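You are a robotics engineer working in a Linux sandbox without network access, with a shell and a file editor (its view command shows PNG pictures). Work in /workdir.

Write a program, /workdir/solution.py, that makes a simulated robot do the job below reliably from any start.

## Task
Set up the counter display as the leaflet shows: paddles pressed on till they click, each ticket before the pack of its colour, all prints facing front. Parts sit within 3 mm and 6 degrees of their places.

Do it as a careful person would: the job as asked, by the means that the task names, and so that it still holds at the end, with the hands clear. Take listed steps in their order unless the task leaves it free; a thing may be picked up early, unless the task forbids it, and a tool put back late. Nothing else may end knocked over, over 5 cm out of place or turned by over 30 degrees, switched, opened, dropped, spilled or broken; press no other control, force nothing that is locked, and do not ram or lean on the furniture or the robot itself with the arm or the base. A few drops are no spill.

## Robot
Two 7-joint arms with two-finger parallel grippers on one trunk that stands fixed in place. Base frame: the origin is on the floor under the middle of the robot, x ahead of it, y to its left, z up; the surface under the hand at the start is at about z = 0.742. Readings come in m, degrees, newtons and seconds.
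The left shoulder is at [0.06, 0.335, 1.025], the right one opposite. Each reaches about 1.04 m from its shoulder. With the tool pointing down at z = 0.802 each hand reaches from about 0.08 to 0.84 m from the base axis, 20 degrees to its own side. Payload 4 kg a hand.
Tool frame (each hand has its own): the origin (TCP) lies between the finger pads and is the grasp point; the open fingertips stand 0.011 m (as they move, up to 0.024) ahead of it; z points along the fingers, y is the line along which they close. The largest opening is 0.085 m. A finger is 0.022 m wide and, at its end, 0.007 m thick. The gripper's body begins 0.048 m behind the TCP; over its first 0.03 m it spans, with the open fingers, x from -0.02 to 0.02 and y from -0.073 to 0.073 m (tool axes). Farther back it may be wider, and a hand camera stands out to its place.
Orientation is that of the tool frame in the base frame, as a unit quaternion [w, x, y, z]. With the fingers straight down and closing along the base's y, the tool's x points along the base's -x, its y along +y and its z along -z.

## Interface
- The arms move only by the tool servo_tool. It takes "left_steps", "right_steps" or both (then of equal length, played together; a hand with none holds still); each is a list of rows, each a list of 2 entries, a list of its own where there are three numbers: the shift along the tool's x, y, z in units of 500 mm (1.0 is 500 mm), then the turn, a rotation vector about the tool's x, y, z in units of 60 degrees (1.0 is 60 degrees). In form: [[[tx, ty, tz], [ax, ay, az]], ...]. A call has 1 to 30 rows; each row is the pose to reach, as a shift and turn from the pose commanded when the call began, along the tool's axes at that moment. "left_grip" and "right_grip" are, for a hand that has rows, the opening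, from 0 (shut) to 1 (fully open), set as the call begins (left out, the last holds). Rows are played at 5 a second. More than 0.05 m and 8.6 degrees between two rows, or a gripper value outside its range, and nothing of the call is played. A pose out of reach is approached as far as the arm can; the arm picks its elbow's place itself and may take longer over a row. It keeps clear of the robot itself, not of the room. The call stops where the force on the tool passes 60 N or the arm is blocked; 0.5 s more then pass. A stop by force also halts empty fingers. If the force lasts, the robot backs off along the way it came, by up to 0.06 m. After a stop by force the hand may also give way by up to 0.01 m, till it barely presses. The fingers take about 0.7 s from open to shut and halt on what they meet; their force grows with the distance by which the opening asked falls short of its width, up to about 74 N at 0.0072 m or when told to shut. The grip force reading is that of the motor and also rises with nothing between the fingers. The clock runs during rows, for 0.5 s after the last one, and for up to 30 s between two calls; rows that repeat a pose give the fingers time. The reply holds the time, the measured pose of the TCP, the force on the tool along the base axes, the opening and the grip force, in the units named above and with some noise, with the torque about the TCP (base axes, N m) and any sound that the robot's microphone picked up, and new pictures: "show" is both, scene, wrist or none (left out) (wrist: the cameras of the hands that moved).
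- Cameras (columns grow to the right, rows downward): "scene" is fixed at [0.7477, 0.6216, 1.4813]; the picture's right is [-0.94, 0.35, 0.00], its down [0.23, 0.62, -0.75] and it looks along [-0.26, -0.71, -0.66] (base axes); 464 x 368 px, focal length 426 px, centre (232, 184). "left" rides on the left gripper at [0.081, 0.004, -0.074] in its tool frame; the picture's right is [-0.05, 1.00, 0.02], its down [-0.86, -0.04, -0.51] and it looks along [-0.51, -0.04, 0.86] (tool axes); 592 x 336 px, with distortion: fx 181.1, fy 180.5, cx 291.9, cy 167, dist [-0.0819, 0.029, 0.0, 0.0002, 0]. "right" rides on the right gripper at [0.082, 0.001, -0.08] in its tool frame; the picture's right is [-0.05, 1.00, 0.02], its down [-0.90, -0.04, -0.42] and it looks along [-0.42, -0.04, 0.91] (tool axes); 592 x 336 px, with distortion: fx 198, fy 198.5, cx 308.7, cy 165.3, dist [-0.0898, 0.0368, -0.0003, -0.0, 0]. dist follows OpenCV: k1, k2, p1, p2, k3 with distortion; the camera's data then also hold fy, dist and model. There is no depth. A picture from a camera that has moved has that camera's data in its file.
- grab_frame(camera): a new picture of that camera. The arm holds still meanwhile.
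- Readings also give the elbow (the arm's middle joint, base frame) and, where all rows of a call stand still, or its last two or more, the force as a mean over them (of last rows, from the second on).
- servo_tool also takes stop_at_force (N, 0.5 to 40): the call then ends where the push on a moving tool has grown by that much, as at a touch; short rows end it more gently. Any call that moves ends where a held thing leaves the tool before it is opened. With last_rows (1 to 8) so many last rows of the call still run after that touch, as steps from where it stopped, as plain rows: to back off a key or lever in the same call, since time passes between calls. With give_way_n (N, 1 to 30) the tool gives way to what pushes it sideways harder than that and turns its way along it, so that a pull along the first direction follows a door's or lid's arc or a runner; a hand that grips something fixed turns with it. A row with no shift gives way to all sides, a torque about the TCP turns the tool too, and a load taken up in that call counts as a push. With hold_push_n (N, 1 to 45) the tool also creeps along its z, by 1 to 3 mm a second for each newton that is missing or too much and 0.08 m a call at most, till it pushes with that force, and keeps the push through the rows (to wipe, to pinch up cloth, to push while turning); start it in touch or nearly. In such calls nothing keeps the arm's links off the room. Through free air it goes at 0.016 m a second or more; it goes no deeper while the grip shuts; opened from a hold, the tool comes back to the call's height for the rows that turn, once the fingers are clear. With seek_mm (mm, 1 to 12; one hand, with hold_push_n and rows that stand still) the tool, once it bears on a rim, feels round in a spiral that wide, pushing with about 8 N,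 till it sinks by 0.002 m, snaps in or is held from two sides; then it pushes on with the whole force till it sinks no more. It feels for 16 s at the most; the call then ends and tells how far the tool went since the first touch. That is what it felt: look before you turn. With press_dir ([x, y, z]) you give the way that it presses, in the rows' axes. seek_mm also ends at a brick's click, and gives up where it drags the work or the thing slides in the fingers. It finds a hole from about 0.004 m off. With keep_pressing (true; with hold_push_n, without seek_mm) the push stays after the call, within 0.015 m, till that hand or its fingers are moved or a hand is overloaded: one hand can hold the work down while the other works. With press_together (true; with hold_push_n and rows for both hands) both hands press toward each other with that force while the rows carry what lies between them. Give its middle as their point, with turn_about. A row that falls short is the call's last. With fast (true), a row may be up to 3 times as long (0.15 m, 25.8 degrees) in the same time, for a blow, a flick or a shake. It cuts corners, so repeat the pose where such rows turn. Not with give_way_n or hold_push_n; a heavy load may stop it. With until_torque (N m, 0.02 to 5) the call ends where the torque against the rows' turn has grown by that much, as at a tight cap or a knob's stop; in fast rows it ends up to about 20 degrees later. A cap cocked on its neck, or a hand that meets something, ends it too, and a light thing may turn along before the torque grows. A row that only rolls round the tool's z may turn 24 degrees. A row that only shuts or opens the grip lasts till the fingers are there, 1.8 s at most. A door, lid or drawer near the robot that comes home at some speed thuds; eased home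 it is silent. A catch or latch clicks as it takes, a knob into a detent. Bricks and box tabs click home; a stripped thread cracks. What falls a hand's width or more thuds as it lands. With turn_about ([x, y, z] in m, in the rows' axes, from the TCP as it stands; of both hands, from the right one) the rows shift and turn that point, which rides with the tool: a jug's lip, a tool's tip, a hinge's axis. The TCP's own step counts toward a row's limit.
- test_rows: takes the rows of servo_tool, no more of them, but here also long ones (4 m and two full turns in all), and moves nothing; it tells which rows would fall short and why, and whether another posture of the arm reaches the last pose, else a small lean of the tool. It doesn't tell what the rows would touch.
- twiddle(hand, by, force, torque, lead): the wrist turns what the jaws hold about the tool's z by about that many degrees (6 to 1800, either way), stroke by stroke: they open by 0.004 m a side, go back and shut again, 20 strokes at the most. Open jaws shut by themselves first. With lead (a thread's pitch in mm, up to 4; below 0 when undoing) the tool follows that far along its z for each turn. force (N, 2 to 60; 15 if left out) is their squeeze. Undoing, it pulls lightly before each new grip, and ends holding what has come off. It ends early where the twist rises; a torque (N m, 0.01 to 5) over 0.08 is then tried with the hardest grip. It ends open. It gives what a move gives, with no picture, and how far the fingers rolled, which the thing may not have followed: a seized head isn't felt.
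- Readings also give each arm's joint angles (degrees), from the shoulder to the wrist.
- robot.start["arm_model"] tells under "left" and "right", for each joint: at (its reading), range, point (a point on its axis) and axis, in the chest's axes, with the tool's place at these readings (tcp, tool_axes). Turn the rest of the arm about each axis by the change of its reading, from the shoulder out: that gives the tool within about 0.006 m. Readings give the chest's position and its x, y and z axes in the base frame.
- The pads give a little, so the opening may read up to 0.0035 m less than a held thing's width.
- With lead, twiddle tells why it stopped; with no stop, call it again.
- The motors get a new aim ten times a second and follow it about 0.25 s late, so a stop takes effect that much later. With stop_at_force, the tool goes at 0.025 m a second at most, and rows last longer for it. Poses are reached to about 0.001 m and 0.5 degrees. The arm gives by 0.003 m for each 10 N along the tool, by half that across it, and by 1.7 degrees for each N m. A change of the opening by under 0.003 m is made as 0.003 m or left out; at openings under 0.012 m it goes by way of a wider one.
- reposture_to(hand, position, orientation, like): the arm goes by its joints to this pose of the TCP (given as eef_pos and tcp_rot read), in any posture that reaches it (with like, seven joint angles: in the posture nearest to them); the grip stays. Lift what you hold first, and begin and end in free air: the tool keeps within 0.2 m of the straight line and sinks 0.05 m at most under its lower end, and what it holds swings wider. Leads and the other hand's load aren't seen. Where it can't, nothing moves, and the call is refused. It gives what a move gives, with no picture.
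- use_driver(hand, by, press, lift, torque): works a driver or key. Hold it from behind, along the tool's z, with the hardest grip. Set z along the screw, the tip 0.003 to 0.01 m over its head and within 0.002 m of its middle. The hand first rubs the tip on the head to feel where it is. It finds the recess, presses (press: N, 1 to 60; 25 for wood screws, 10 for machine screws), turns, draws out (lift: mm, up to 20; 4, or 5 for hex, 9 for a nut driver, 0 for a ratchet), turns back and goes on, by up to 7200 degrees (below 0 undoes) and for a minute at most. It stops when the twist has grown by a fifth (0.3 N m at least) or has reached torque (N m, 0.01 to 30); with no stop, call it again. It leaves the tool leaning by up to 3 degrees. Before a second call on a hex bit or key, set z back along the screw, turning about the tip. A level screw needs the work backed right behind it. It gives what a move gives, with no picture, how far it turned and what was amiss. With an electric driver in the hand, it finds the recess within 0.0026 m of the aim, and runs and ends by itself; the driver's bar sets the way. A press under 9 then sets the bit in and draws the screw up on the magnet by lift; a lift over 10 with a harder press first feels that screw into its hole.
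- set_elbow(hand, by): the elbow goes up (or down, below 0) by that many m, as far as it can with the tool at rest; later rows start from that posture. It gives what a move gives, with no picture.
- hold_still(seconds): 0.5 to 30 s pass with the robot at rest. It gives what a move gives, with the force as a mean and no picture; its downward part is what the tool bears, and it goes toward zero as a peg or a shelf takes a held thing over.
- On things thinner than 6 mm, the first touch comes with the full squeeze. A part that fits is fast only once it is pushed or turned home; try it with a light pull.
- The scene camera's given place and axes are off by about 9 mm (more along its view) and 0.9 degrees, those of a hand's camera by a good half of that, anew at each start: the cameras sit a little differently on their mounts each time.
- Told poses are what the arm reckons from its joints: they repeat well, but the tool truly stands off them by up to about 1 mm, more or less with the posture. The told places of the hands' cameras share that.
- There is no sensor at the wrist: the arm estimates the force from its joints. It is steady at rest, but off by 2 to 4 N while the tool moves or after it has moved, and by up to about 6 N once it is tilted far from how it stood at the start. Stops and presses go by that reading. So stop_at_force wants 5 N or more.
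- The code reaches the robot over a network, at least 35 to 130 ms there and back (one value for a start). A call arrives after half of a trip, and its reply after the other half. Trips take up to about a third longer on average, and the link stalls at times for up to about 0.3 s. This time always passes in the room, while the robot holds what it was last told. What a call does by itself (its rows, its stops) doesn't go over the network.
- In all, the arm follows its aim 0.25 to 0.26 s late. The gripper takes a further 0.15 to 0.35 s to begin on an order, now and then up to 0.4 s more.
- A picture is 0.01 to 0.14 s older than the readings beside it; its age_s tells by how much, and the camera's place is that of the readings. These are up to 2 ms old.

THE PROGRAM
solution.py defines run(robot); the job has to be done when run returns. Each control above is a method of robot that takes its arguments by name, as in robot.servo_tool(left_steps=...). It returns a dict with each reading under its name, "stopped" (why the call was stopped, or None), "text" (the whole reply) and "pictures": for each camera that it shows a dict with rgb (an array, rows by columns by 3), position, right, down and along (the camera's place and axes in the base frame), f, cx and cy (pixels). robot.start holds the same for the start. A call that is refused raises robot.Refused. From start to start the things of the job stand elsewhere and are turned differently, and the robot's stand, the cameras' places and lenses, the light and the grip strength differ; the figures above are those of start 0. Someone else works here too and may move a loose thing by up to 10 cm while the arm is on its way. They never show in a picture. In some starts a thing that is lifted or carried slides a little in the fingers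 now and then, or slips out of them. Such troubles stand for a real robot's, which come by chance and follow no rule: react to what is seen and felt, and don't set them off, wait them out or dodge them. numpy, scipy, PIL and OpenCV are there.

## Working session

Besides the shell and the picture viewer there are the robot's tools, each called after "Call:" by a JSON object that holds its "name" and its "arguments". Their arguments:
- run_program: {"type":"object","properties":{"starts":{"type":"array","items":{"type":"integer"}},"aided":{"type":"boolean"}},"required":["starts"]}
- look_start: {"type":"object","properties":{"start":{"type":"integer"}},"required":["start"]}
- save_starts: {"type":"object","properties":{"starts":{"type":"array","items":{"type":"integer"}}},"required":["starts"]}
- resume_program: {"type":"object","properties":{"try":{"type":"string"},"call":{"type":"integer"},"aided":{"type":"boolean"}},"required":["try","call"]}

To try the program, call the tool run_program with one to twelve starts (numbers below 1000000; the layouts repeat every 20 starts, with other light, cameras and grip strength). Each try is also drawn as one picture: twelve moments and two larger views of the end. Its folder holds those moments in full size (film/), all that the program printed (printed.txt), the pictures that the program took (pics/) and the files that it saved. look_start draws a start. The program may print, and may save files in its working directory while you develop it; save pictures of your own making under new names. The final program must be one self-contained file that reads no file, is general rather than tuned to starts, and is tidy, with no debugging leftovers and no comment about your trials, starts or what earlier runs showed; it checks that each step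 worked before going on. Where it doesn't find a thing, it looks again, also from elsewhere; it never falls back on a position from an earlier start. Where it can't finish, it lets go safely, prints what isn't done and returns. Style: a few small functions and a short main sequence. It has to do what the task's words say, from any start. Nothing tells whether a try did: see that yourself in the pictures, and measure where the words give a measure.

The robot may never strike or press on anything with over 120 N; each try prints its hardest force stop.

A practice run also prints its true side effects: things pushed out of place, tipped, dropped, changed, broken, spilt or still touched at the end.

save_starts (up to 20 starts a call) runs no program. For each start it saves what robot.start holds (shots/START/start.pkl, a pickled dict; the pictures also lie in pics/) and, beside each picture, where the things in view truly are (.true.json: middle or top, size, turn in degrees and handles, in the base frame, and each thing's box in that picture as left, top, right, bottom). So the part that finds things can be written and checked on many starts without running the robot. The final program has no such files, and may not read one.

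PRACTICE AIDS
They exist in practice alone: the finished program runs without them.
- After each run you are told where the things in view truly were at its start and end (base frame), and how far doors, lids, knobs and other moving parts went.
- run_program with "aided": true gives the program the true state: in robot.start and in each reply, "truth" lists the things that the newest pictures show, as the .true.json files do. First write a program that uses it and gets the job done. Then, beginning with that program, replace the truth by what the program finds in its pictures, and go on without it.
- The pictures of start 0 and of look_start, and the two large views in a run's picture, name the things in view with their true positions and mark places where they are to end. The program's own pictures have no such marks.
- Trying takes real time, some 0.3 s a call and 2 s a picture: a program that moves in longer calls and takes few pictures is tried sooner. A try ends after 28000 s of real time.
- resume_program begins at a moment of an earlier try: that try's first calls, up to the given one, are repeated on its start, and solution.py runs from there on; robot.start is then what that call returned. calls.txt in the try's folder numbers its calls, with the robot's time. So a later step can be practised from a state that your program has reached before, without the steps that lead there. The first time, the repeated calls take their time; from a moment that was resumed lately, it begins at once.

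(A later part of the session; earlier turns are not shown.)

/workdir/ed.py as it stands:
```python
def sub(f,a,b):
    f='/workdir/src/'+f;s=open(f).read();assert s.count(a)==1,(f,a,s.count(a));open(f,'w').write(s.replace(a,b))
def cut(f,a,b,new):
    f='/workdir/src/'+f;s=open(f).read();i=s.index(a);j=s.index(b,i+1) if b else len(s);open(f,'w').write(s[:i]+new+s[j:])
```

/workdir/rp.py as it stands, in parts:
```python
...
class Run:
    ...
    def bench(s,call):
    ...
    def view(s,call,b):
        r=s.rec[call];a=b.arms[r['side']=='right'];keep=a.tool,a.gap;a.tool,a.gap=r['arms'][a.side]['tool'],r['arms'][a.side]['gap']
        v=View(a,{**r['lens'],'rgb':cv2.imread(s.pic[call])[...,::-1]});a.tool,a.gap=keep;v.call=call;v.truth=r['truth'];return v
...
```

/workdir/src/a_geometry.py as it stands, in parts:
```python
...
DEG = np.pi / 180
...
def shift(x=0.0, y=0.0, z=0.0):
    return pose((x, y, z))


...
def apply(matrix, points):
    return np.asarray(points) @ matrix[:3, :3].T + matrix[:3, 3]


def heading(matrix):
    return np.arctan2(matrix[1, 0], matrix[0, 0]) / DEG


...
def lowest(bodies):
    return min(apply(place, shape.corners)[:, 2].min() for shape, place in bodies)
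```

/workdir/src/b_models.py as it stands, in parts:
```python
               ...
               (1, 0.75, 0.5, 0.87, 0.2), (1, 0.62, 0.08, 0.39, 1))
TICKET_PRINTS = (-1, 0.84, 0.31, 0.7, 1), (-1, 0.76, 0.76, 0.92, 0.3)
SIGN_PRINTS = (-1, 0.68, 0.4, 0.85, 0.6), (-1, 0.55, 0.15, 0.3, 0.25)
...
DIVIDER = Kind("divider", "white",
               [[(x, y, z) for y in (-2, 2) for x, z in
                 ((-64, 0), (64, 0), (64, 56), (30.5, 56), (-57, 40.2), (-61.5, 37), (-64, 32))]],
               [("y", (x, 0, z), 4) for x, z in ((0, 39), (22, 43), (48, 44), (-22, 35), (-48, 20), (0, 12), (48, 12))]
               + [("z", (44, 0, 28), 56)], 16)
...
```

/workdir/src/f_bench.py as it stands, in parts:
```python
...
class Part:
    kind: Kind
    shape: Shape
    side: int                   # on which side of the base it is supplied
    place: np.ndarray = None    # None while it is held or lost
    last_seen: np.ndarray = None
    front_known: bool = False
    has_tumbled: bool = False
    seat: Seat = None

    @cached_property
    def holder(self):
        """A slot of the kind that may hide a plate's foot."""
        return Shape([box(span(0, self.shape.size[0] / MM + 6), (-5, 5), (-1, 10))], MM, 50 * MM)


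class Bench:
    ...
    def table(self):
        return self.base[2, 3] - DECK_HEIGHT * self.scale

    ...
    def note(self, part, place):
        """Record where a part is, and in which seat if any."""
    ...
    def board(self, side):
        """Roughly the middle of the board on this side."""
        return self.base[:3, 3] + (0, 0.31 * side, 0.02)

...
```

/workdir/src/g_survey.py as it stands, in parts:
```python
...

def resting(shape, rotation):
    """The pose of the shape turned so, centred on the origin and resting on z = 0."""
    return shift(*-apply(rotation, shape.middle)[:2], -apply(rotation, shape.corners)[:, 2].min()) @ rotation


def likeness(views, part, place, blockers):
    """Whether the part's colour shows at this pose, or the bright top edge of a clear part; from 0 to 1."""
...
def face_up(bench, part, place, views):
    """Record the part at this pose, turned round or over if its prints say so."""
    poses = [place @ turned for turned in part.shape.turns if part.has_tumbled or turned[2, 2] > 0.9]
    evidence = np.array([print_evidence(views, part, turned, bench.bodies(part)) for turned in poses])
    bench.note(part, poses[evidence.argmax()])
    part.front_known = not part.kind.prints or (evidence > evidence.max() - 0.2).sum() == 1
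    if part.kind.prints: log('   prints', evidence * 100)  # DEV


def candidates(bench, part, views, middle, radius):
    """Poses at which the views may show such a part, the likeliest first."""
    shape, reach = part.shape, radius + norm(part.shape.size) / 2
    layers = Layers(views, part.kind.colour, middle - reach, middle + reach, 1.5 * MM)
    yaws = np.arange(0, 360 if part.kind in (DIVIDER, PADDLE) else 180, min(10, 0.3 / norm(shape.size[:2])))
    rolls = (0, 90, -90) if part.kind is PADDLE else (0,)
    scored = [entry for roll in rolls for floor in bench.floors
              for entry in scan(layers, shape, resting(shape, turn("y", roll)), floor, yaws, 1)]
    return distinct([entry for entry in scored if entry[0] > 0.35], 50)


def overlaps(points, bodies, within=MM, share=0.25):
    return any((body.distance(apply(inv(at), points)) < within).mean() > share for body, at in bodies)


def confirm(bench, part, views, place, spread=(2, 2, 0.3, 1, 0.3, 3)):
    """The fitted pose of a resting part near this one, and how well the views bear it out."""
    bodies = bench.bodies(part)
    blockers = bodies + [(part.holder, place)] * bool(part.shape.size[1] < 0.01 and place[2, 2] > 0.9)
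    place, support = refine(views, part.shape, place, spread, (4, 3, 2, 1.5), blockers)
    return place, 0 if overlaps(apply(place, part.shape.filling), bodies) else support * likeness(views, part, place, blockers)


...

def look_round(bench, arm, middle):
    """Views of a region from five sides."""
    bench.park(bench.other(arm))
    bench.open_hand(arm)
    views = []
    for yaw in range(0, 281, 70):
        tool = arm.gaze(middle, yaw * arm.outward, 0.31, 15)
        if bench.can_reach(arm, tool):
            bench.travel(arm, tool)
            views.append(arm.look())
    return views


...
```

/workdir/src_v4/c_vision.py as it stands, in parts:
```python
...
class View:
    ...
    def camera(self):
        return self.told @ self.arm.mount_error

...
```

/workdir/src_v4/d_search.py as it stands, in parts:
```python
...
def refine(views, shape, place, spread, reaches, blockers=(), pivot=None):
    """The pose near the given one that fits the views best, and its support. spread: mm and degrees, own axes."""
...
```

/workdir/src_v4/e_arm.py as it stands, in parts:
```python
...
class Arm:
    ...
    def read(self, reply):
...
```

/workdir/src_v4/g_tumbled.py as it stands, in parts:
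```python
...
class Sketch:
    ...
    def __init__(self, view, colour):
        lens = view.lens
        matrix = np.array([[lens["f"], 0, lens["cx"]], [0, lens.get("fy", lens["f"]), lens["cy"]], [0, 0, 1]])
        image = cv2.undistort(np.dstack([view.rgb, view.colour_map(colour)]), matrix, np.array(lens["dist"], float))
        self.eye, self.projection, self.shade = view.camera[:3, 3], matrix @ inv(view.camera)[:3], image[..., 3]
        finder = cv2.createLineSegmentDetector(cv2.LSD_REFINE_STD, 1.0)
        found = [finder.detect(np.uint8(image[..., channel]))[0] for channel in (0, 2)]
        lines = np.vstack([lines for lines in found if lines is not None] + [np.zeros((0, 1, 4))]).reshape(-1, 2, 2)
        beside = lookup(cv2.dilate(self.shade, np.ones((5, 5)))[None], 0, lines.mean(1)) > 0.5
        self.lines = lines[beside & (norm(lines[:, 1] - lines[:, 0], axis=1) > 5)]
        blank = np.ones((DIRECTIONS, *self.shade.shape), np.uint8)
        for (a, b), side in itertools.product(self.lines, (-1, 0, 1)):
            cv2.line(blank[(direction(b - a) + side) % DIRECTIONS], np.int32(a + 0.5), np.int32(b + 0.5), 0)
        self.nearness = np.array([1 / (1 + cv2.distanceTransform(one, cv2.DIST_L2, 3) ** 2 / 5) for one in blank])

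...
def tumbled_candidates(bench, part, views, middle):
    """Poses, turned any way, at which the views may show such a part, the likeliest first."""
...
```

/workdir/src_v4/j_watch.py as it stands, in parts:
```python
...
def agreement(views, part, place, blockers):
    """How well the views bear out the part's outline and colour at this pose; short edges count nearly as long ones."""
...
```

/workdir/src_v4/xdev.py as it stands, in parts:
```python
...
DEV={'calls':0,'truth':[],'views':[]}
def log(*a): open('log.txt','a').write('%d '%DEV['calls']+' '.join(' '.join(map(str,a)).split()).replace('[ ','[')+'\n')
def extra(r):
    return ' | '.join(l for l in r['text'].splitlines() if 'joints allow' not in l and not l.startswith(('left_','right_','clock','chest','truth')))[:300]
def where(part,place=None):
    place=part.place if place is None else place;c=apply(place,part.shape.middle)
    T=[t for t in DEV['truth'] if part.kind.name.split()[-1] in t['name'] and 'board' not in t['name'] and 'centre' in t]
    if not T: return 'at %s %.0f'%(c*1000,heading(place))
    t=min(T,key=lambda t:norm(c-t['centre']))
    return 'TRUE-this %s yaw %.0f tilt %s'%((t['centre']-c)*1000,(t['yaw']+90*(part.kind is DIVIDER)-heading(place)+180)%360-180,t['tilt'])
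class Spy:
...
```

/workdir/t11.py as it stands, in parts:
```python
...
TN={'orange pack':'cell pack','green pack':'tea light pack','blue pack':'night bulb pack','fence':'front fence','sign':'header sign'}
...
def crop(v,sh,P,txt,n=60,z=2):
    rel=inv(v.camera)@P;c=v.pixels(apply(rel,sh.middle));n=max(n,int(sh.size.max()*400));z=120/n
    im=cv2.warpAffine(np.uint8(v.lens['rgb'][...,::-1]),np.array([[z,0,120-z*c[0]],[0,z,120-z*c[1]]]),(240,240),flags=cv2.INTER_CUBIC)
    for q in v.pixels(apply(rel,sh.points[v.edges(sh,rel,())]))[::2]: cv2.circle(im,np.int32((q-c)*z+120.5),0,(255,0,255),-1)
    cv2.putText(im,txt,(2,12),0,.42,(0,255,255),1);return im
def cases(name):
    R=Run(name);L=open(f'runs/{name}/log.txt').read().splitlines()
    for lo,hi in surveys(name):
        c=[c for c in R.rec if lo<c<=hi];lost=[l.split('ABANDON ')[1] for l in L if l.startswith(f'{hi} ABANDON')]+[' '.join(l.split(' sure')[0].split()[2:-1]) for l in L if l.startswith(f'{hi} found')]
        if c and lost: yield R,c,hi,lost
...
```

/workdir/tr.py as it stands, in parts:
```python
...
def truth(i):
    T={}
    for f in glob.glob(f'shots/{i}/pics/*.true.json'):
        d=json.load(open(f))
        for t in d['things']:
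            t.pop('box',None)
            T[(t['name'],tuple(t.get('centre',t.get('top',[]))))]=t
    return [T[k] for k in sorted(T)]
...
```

View /workdir/pics/m.png

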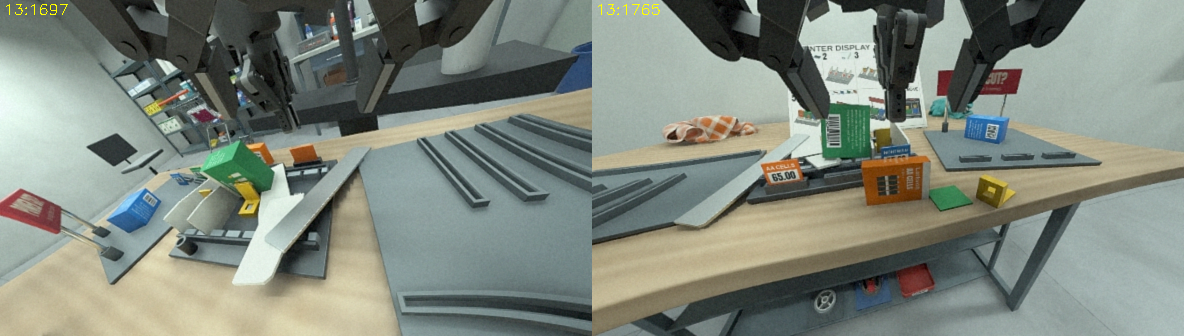

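```bash
cd /workdir && cat > /tmp/e2.py <<'E'
from ed import *
sub('b_models.py',"(-1, 0.76, 0.76, 0.92, 0.3)","(-1, 0.76, 0.76, 0.92, 0.2)")
sub('g_survey.py',"""    bench.note(part, poses[evidence.argmax()])""","""    evidence[0] += 0.25 * part.front_known
    bench.note(part, poses[evidence.argmax()])""")
sub('g_survey.py',"def candidates(bench","def standing_candidates(bench")
sub('g_survey.py',"may show such a part, the likeliest","may show such a part as it is supplied, the likeliest")
cut('g_survey.py','def confirm','def look_round','''def confirm(bench, part, views, place, spread=STANDING):
    """The fitted pose of a resting part near this one, and how well the views bear it out."""
    bodies = bench.bodies(part)
    blockers = bodies + [(part.holder, place)] * part.stands_on_edge(place)
    place, support = refine(views, part.shape, place, spread, (4, 3, 2, 1.5), blockers)
    return place, 0 if overlaps(apply(place, part.shape.filling), bodies) else support * likeness(views, part, place, blockers)


def find_standing(bench, part, views, places):
    """The best fit to the likeliest of these poses that are still free, on the board or the table: (pose, score)."""
    free = (place for place in places if not overlaps(apply(place, part.shape.filling), bench.bodies()))
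    fits = [(*confirm(bench, part, views, shift(z=floor - lowest([(part.shape, place)])) @ place), odds)
            for place in itertools.islice(free, 2) for floor, odds in zip(bench.floors, (1, 0.85))]
    return max(fits, key=lambda entry: entry[1] * entry[2], default=(None, 0, 0))[:2]


def find_lying(bench, part, views, places):
    """The best free fit to any of these poses: (pose, score)."""
    bodies = bench.bodies(part)
    fits = (confirm(bench, part, views, place, LYING) for place in places)
    return max(((place, np.sqrt(score * agreement(views, part, place, bodies))) for place, score in fits
                if lowest([(part.shape, place)]) > bench.table - 0.005), key=lambda entry: entry[1], default=(None, 0))


def identify(bench, views, middle, parts):
    """Look for these parts in views round a point, the largest first."""
    standing = {}
    for part in sorted(parts, key=lambda part: -norm(part.shape.size)):
        if part.kind not in standing:
            standing[part.kind] = standing_candidates(bench, part, views, middle, 0.22)
        place, score = find_standing(bench, part, views, standing[part.kind])
        log('   standing', part.kind.name, '%.2f' % score, place is not None and where(part, place))  # DEV
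        if score < CONVINCING or part.last_seen is not None:
            lying, lying_score = find_lying(bench, part, views, tumbled_candidates(bench, part, views, middle))
            if lying_score:
                lying, lying_score = find_lying(bench, part, views, lying @ part.shape.turns)
            log('   lying', part.kind.name, '%.2f' % lying_score, lying is not None and where(part, lying))  # DEV
            if score < CONVINCING or lying_score > find_lying(bench, part, views, [place])[1] + 0.05:
                place, score = lying, lying_score
            part.has_tumbled, part.front_known = score > CONVINCING and not part.stands_on_edge(place), False
        if score > CONVINCING:
            face_up(bench, part, place, views)
            log('   found', part.kind.name, '%.2f sure %s' % (score, part.front_known), where(part))  # DEV


''')
sub('g_survey.py',"def resting(shape","""CONVINCING = 0.5
STANDING, LYING = (2, 2, 0.3, 2, 0.3, 3), (3, 3, 3, 5, 5, 5)    # how free a fit is, in mm and degrees


def resting(shape""")
sub('f_bench.py',"""    @cached_property
    def holder""","""    def stands_on_edge(self, place):
        return bool(self.shape.size[1] < 0.01 and place[2, 2] > 0.9)

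    @cached_property
    def holder""")
sub('g_tumbled.py',"cv2.distanceTransform(one, cv2.DIST_L2, 3) ** 2 / 5) for one in blank])","cv2.distanceTransform(one, cv2.DIST_L2, 3).clip(0, 99) ** 2 / 5) for one in blank])")
sub('xdev.py',"t['tilt'])","'%s/%.0f'%(t['tilt'],np.arccos(min(1,place[2,2]))/DEG))")
E
PYTHONPATH=. python /tmp/e2.py && cat > t16.py <<'E'
"""identify on recorded drop surveys"""
from t11 import *
import dev
TT=[]
def where(part,place=None):
    P=part.place if place is None else place;m=apply(P,part.shape.middle);nm=part.kind.name
    t=min([x for x in TT if x['name']==TN.get(nm,nm)],key=lambda x:norm(m-x['centre']),default=None)
    return 'e%.1f t%s/%.0f y%.0f'%(norm(m-t['centre'])*1000,t['tilt'],np.arccos(min(1,P[2,2]))/DEG,(t['yaw']+90*(part.kind is DIVIDER)-heading(P)+180)%360-180) if t else 'NOTRUTH'
dev.where=where;dev.log=lambda *a:print(' '.join(' '.join(str(np.round(x).astype(int)) if isinstance(x,np.ndarray) else str(x) for x in a if not(isinstance(x,str) and x in b.kinds)).split()),end=' | ')
for name in sys.argv[1:]:
    known=[]
    for R,c,hi,lost in cases(name):
        b=R.bench(c[-1]);V=[R.view(k,b) for k in c];TT[:]=[t for v in V for t in v.truth if 'centre' in t];mid=np.r_[np.mean([v.camera[:2,3] for v in V],0),b.table+.03]
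        for p in b.parts:
            if p.place is not None and not p.seat and p.kind.name in lost and norm(p.place[:3,3]-mid)<.25 and confirm(b,p,V,p.place)[1]<.35: p.place=None
        b.parts=[p for p in b.parts if p.place is not None]+known
        for nm in sorted(lost,key=lambda n:-norm(b.shapes[b.kinds[n]].size)):
            k=b.kinds[nm];p=Part(k,b.shapes[k],1);p.last_seen=mid;b.parts.append(p);print(name[9:],hi,nm,end=': ');identify(b,V,mid,[p]);print(flush=True)
            if p.place is not None: known.append(p);cv2.imwrite(f'/tmp/t11/{name[9:]}_{hi}_{len(known)}.png',crop(V[0],p.shape,p.place,f'{name[9:]}:{hi} {nm}'))
        pickle.dump([(p.kind.name,p.place) for p in b.parts if p.place is not None],open(f'/tmp/t11/{name}_{c[-1]}_{len(lost)}.pkl','wb'))
E
rm -f /tmp/t11/*; export OMP_NUM_THREADS=1; (python t16.py 015_start7 015_start10 015_start1 015_start3 > /tmp/a.txt 2>&1 &  python t16.py 015_start4 015_start9 015_start13 015_start15 > /tmp/b.txt 2>&1; wait); cat /tmp/a.txt /tmp/b.txt | sed 's/standing/S/; s/lying/L/; s/found/F/; s/sure //'
```

```text
7 98 sign: S 0.71 e0.8 t2/2 y180 | L 0.61 e0.8 t2/2 y180 | prints [ 0 126] | F 0.71 True e0.8 t2/2 y-0 | 
7 364 paddle: S 0.82 e1.0 t90/90 y-34 | L 0.70 e0.9 t90/90 y-111 | F 0.82 True e1.0 t90/90 y-34 | 
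7 602 blue pack: S 0.45 e3.1 t0/1 y-179 | L 0.79 e1.5 t0/1 y1 | prints [ 29 -12 -12 10 9 -5 -33 -25] | F 0.79 False e1.5 t0/1 y1 | 
7 667 green ticket: S 0.00 False | L 0.69 e1.2 t98/84 y179 | prints [ 0 0 0 -295 0 -296 -292 -293] | F 0.69 False e1.2 t98/84 y179 | 
7 695 blue ticket: S 0.00 False | L 0.92 e2.2 t90/90 y0 | prints [-320 -315 -315 0 -319 0 0 0] | F 0.92 False e2.2 t90/90 y0 | 
10 520 green pack: S 0.00 False | L 0.72 e1.2 t76/105 y-180 | prints [ -86 -10 -28 -40 261 68 -146 -33] | F 0.72 True e1.2 t76/75 y0 | 
10 559 blue pack: S 0.48 e4.0 t0/2 y-180 | L 0.81 e0.7 t0/180 y-0 | prints [ 8 -22 -24 22 -5 6 -9 -6] | F 0.81 False e0.7 t0/0 y-0 | 
10 588 orange ticket: S 0.00 e162.3 t90/1 y144 | L 0.85 e0.6 t90/92 y180 | prints [ 0 0 0 -283 0 -282 -272 -271] | F 0.85 False e0.6 t90/92 y180 | 
10 619 green ticket: S 0.51 e2.5 t90/1 y88 | L 0.66 e0.9 t90/90 y-6 | prints [ 23 4 5 -24 22 -24 -24 -24] | F 0.66 False e0.9 t90/90 y-6 | 
10 681 sign: S 0.00 False | L 0.56 e0.6 t93/94 y180 | prints [ 0 42 0 312] | F 0.56 True e0.6 t93/94 y-0 | 
1 451 green pack: S 0.45 e23.0 t39/0 y-178 | L 0.87 e1.3 t39/38 y180 | prints [-25 -29 -22 -45 24 113 -13 -22] | F 0.87 True e1.3 t39/38 y-0 | 
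1 483 blue pack: S 0.00 False | L 0.93 e0.6 t89/91 y0 | prints [ 0 -38 -40 233 -67 -110 -38 -38] | F 0.93 True e0.6 t89/89 y0 | 
1 599 blue ticket: S 0.50 e114.6 t81/0 y-59 | L 0.86 e0.7 t81/80 y0 | prints [243 -8 -8 0 230 0 0 0] | F 0.86 False e0.7 t81/80 y0 | 
1 628 sign: S 0.59 e4.0 t0/3 y-180 | L 0.77 e0.8 t0/0 y0 | prints [ 47 -13] | F 0.77 True e0.8 t0/0 y0 | 
3 430 orange pack: S 0.00 False | L 0.76 e0.8 t109/71 y180 | prints [-88 -49 210 16] | F 0.76 True e0.8 t109/109 y-0 | 
3 457 green pack: S 0.45 e18.0 t89/1 y179 | L 0.83 e1.4 t89/91 y179 | prints [-80 -16 -42 -44 280 28 -70 -49] | F 0.83 True e1.4 t89/89 y-1 | 
3 486 blue pack: S 0.38 e16.4 t83/2 y3 | L 0.80 e0.5 t83/83 y0 | prints [ 255 -26 -37 82 -95 -158 -35 -31] | F 0.80 True e0.5 t83/83 y0 | 
3 515 orange ticket: S 0.00 e121.3 t90/1 y87 | L 0.33 e107.2 t90/115 y2 | 
3 546 green ticket: S 0.58 e1.6 t1/1 y-1 | L 0.59 e1.6 t1/180 y-1 | prints [ 38 -30] | F 0.58 True e1.6 t1/1 y-1 | 
3 830 blue ticket: S 0.79 e1.8 t0/0 y-179 | L 0.75 e1.9 t0/90 y-86 | prints [-7 23] | F 0.79 True e1.8 t0/0 y1 | 
3 862 blue ticket: S 0.00 e779.9 t90/0 y0 | L 0.47 e784.1 t90/7 y3 | 
3 890 sign: S 0.78 e0.8 t4/4 y180 | L 0.66 e0.7 t4/4 y-0 | prints [-29 48] | F 0.78 True e0.8 t4/4 y-0 | 
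4 119 fence: S 0.00 False | L 0.33 e255.9 t107/100 y-93 | 
4 119 divider: S 0.90 e1.8 t9/3 y-1 | L 0.98 e0.8 t79/79 y-11 | F 0.98 True e0.8 t79/79 y-11 | 
4 119 divider: S 0.90 e1.8 t9/3 y-1 | L 0.94 e0.7 t90/89 y173 | F 0.94 True e0.7 t90/89 y173 | 
4 119 divider: S 0.90 e1.8 t9/3 y-1 | L 0.62 e5.5 t37/39 y-2 | F 0.90 True e1.8 t9/3 y-1 | 
4 119 divider: S 0.19 e34.2 t37/2 y179 | L 0.58 e5.0 t37/40 y-3 | F 0.58 True e5.0 t37/40 y-3 | 
4 147 divider: S 0.31 e16.5 t0/1 y-176 | L 0.00 e7.3 t0/167 y177 | 
4 175 divider: S 0.82 e7.4 t0/0 y0 | L 0.65 e15.1 t0/3 y0 | F 0.65 True e15.1 t0/3 y0 | 
4 203 divider: S 0.94 e1.2 t0/1 y0 | L 0.76 e6.3 t0/169 y0 | F 0.94 True e1.2 t0/1 y0 | 
4 231 divider: S 0.90 e1.8 t9/2 y-1 | L 0.82 e1.8 t9/2 y-1 | F 0.90 True e1.8 t9/2 y-1 | 
9 249 paddle: S 0.55 e2.0 t90/90 y4 | L 0.79 e1.8 t90/90 y0 | F 0.79 True e1.8 t90/90 y0 | 
9 307 paddle: S 0.56 e1.6 t90/90 y177 | L 0.76 e0.4 t90/90 y-0 | F 0.76 True e0.4 t90/90 y-0 | 
9 337 paddle: S 0.49 e2.0 t90/90 y-176 | L 0.73 e1.3 t90/90 y-1 | F 0.73 True e1.3 t90/90 y-1 | 
9 413 fence: S 0.00 False | L 0.94 e1.9 t90/90 y-0 | F 0.94 True e1.9 t90/90 y-0 | 
9 479 green pack: S 0.50 e4.2 t6/2 y-2 | L 0.89 e1.1 t6/174 y180 | prints [ 61 -1 -10 38 -11 3 -8 -23] | F 0.50 True e4.2 t6/2 y-2 | 
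9 544 orange ticket: S 0.45 e12.3 t86/0 y178 | L 0.87 e1.5 t86/94 y180 | prints [177 -19 -21 0 185 0 0 0] | F 0.87 False e1.5 t86/86 y-0 | 
9 579 green ticket: S 0.74 e0.3 t0/1 y1 | L 0.75 e0.1 t0/179 y-179 | prints [ 50 -40] | F 0.74 True e0.3 t0/1 y1 | 
13 152 divider: S 0.00 False | L 0.81 e1.2 t90/91 y-94 | F 0.81 True e1.2 t90/91 y-94 | 
13 183 divider: S 0.23 e72.3 t90/0 y2 | L 0.89 e0.8 t63/64 y0 | F 0.89 True e0.8 t63/64 y0 | 
13 249 paddle: S 0.84 e1.0 t90/90 y111 | L 0.77 e0.9 t90/90 y105 | F 0.84 True e1.0 t90/90 y111 | 
13 559 paddle: S 0.78 e1.2 t0/1 y0 | L 0.76 e1.3 t0/1 y-0 | F 0.78 True e1.2 t0/1 y0 | 
13 592 paddle: S 0.64 e3.0 t90/90 y-175 | L 0.80 e0.3 t90/90 y-1 | F 0.80 True e0.3 t90/90 y-1 | 
13 644 paddle: S 0.00 False | L 0.00 e3.2 t90/96 y-0 | 
13 674 fence: S 0.19 e24.7 t92/1 y177 | L 0.85 e1.0 t92/92 y-1 | F 0.85 True e1.0 t92/92 y-1 | 
13 838 orange pack: S 0.74 e1.5 t0/0 y179 | L 0.77 e1.5 t0/0 y-1 | prints [ -8 -17 1 22] | F 0.74 True e1.5 t0/0 y-1 | 
13 1014 orange pack: S 0.00 False | L 0.26 e23.4 t0/35 y9 | 
13 1181 orange pack: S 0.00 False | L 0.00 False | 
13 1211 orange pack: S 0.00 False | L 0.88 e1.3 t90/90 y-150 | prints [ -9 17 -10 -22] | F 0.88 True e1.3 t90/90 y-150 | 
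13 1383 green pack: S 0.63 e5.9 t90/1 y-92 | L 0.80 e1.0 t90/90 y-162 | prints [ 7 -4 -8 36 0 -9 0 3] | F 0.80 True e1.0 t90/90 y-162 | 
13 1641 green pack: S 0.38 e25.1 t98/1 y-118 | L 0.68 e2.6 t98/83 y-1 | prints [ 26 -15 -26 136 -17 -43 -22 -4] | F 0.68 True e2.6 t98/97 y-1 | 
13 1670 blue pack: S 0.00 False | L 0.82 e1.5 t90/91 y174 | prints [ 1 -242 -162 26 -10 -15 -155 -270] | F 0.82 True e1.5 t90/89 y174 | 
13 1731 green ticket: S 0.09 e189.4 t90/0 y-173 | L 0.73 e1.9 t90/90 y-180 | prints [ 0 0 0 -285 0 -285 -292 -295] | F 0.73 False e1.9 t90/90 y-180 | 
15 203 divider: S 0.93 e0.6 t0/0 y0 | L 0.91 e0.6 t0/0 y0 | F 0.93 True e0.6 t0/0 y0 | 
15 323 paddle: S 0.00 False | L 0.42 e6.8 t0/129 y178 | 
15 351 paddle: S 0.54 e0.9 t90/90 y33 | L 0.54 e6.8 t90/111 y-160 | F 0.54 True e0.9 t90/90 y33 | 
```

```bash
cd /workdir && cat > /tmp/e3.py <<'E'
from ed import *
cut('g_survey.py','def find_standing','def look_round','''def best_fit(bench, part, views, places, spread, odds=itertools.repeat(1)):
    """The best fit to any of these poses, each with its odds: (pose, score)."""
    fits = [(None, 0, 0)]
    for place, chance in zip(places, odds):
        place, score = confirm(bench, part, views, place, spread)
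        if score and lowest([(part.shape, place)]) > bench.table - 0.005:
            fits.append((place, np.sqrt(score * agreement(views, part, place, blockers_of(bench, part, place))), chance))
    return max(fits, key=lambda entry: entry[1] * entry[2])[:2]


def find_standing(bench, part, views, places):
    """The part at one of the likeliest of these poses that are still free, on the board or else on the table."""
    free = (place for place in places if not overlaps(apply(place, part.shape.filling), bench.bodies()))
    places = [shift(z=floor - lowest([(part.shape, place)])) @ place
              for place in itertools.islice(free, 2) for floor in bench.floors]
    return best_fit(bench, part, views, places, STANDING, itertools.cycle((1, 0.88)))


def find_lying(bench, part, views, places):
    place, score = best_fit(bench, part, views, places, LYING)
    return best_fit(bench, part, views, place @ part.shape.turns, LYING) if score else (None, 0)


def identify(bench, views, middle, parts):
    """Look for these parts in views round a point, the largest first."""
    standing = {}
    for part in sorted(parts, key=lambda part: -norm(part.shape.size)):
        if part.kind not in standing:
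            standing[part.kind] = standing_candidates(bench, part, views, middle, 0.22)
        place, score = find_standing(bench, part, views, standing[part.kind])
        log('   standing', part.kind.name, '%.2f' % score, place is not None and where(part, place))  # DEV
        has_moved = part.last_seen is not None
        if has_moved or score < 0.65:
            lying = find_lying(bench, part, views, tumbled_candidates(bench, part, views, middle) + [place] * bool(score))
            log('   lying', part.kind.name, '%.2f' % lying[1], lying[1] and where(part, lying[0]))  # DEV
            if lying[1] > score + 0.06:
                place, score = lying
        if score > 0.5:
            part.has_tumbled, part.front_known = has_moved and not part.stands_on_edge(place), False
            face_up(bench, part, place, views)
            log('   found', part.kind.name, '%.2f sure %s' % (score, part.front_known), where(part))  # DEV


''')
sub('g_survey.py',"CONVINCING = 0.5\n","")
cut('g_survey.py','def confirm','def best_fit','''def blockers_of(bench, part, place):
    return bench.bodies(part) + [(part.holder, place)] * part.stands_on_edge(place)


def confirm(bench, part, views, place, spread=STANDING):
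    """The fitted pose of a resting part near this one, and how well the views bear it out."""
    blockers = blockers_of(bench, part, place)
    place, support = refine(views, part.shape, place, spread, (4, 3, 2, 1.5), blockers)
    is_taken = overlaps(apply(place, part.shape.filling), bench.bodies(part))
    return place, 0 if is_taken else support * likeness(views, part, place, blockers)


''')
E
PYTHONPATH=. python /tmp/e3.py && cat > t17.py <<'E'
"""identify on initial surveys of runs"""
from rp import *
import dev
TN={'orange pack':'cell pack','green pack':'tea light pack','blue pack':'night bulb pack','fence':'front fence','sign':'header sign'}
def where(part,place=None):
    P=part.place if place is None else place;m=apply(P,part.shape.middle);nm=part.kind.name
    t=min([x for x in TT if x['name']==TN.get(nm,nm)],key=lambda x:norm(m-x['centre']),default=None)
    return 'e%.1f t%s/%.0f y%.0f'%(norm(m-t['centre'])*1000,t['tilt'],np.arccos(min(1,P[2,2]))/DEG,(t['yaw']+90*(part.kind is DIVIDER)-heading(P)+180)%360-180) if t else 'NOTRUTH'
dev.where=where;LOG=[];dev.log=lambda *a:LOG.append(a)
for name in sys.argv[1:]:
    R=Run(name);L=open(R.dir+'/log.txt').read().splitlines();cal=int([l for l in L if 'calibrated' in l][0].split()[0]);bv=[int(l.split()[0]) for l in L if 'base view' in l]
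    first=min(c for c in R.rec if R.rec[c]['parts']);r=R.rec[first];r['parts']=[];b=R.bench(first);TT=[t for t in truth(int(name.split('start')[1])) if 'centre' in t] or [t for c in R.rec if c<first for t in R.rec[c]['truth'] if 'centre' in t]
    b.parts=[Part(s.kind,b.shapes[s.kind],-1 if s.kind.prints else 1) for s in b.seats];LOG.clear()
    for side,nm in((1,'left'),(-1,'right')):
        V=[R.view(c,b) for c in R.rec if bv[0]<c<=cal and c not in bv and R.rec[c]['side']==nm];identify(b,V,b.board(side),[p for p in b.parts if p.side==side])
    print(name,' '.join(a[1].split()[-1][:3]+a[2][1:] for a in LOG if 'standing' in a[0]),'maxerr',max(float(a[3].split()[0][1:]) for a in LOG if 'found' in a[0] and a[3][0]=='e'))
    for i,a in enumerate(LOG):
        if 'lying' in a[0]: print('    ',*LOG[i-1],*a[2:])
        if 'found' in a[0] and a[3][0]=='e' and abs(int(a[3].split('y')[1]))>3 and a[1]!='fence' and 't90' not in a[3]: print('  !!',*a)
E
export OMP_NUM_THREADS=1; (python t17.py 015_start{7,10,1,3,4} > /tmp/a.txt 2>&1 &  python t17.py 015_start{9,13,15} 014_start{0,6} > /tmp/b.txt 2>&1; wait); cat /tmp/a.txt /tmp/b.txt
```

```text
015_start7 fen.90 div.92 div.93 div.92 div.91 pad.70 pad.79 pad.68 sig.38 pac.72 pac.79 pac.77 tic.68 tic.63 tic.67 maxerr 2.5
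        standing sign 0.38 e1.7 t2/1 y180 0.64 e0.6 t2/2 y180
        standing green ticket 0.63 e1.7 t0/0 y0 0.64 e1.8 t0/1 y-180
015_start10 fen.85 div.92 div.90 div.91 div.90 pad.82 pad.80 pad.72 sig.71 pac.73 pac.81 pac.80 tic.70 tic.61 tic.71 maxerr 2.1
        standing green ticket 0.61 e0.9 t0/0 y0 0.62 e0.9 t0/179 y-180
015_start1 fen.90 div.95 div.93 div.93 div.93 pad.82 pad.83 pad.80 sig.77 pac.87 pac.91 pac.84 tic.85 tic.81 tic.84 maxerr 1.5
015_start3 fen.93 div.96 div.94 div.94 div.93 pad.83 pad.81 pad.67 sig.62 pac.81 pac.85 pac.65 tic.66 tic.66 tic.67 maxerr 1.7
        standing sign 0.62 e1.0 t2/2 y-180 0.63 e1.0 t2/2 y0
015_start4 fen.91 div.93 div.90 div.92 div.89 pad.78 pad.77 pad.72 sig.77 pac.88 pac.82 pac.85 tic.88 tic.85 tic.88 maxerr 1.9
<string>:930: RuntimeWarning: invalid value encountered in sqrt
015_start9 fen.87 div.92 div.92 div.90 div.89 pad.80 pad.79 pad.78 sig.70 pac.82 pac.91 pac.87 tic.78 tic.76 tic.72 maxerr 1.3
015_start13 fen.94 div.95 div.92 div.93 div.91 pad.84 pad.80 pad.76 sig.62 pac.78 pac.83 pac.79 tic.72 tic.67 tic.74 maxerr 1.8
        standing sign 0.62 e1.7 t2/3 y179 0.63 e1.8 t2/3 y179
015_start15 fen.90 div.94 div.92 div.94 div.92 pad.80 pad.78 pad.72 sig.71 pac.73 pac.89 pac.82 tic.66 tic.54 tic.64 maxerr 0.9
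        standing green ticket 0.54 e0.4 t0/1 y0 0.55 e0.6 t0/1 y0
        standing blue ticket 0.64 e0.7 t0/1 y-1 0.63 e0.5 t0/180 y179
014_start0 fen.87 div.89 div.90 div.88 div.88 pad.82 pad.84 pad.81 sig.68 pac.84 pac.81 pac.85 tic.78 tic.75 tic.78 maxerr 1.2
014_start6 fen.91 div.91 div.89 div.90 div.89 pad.82 pad.77 pad.71 sig.65 pac.80 pac.86 pac.87 tic.76 tic.68 tic.75 maxerr 1.7
```

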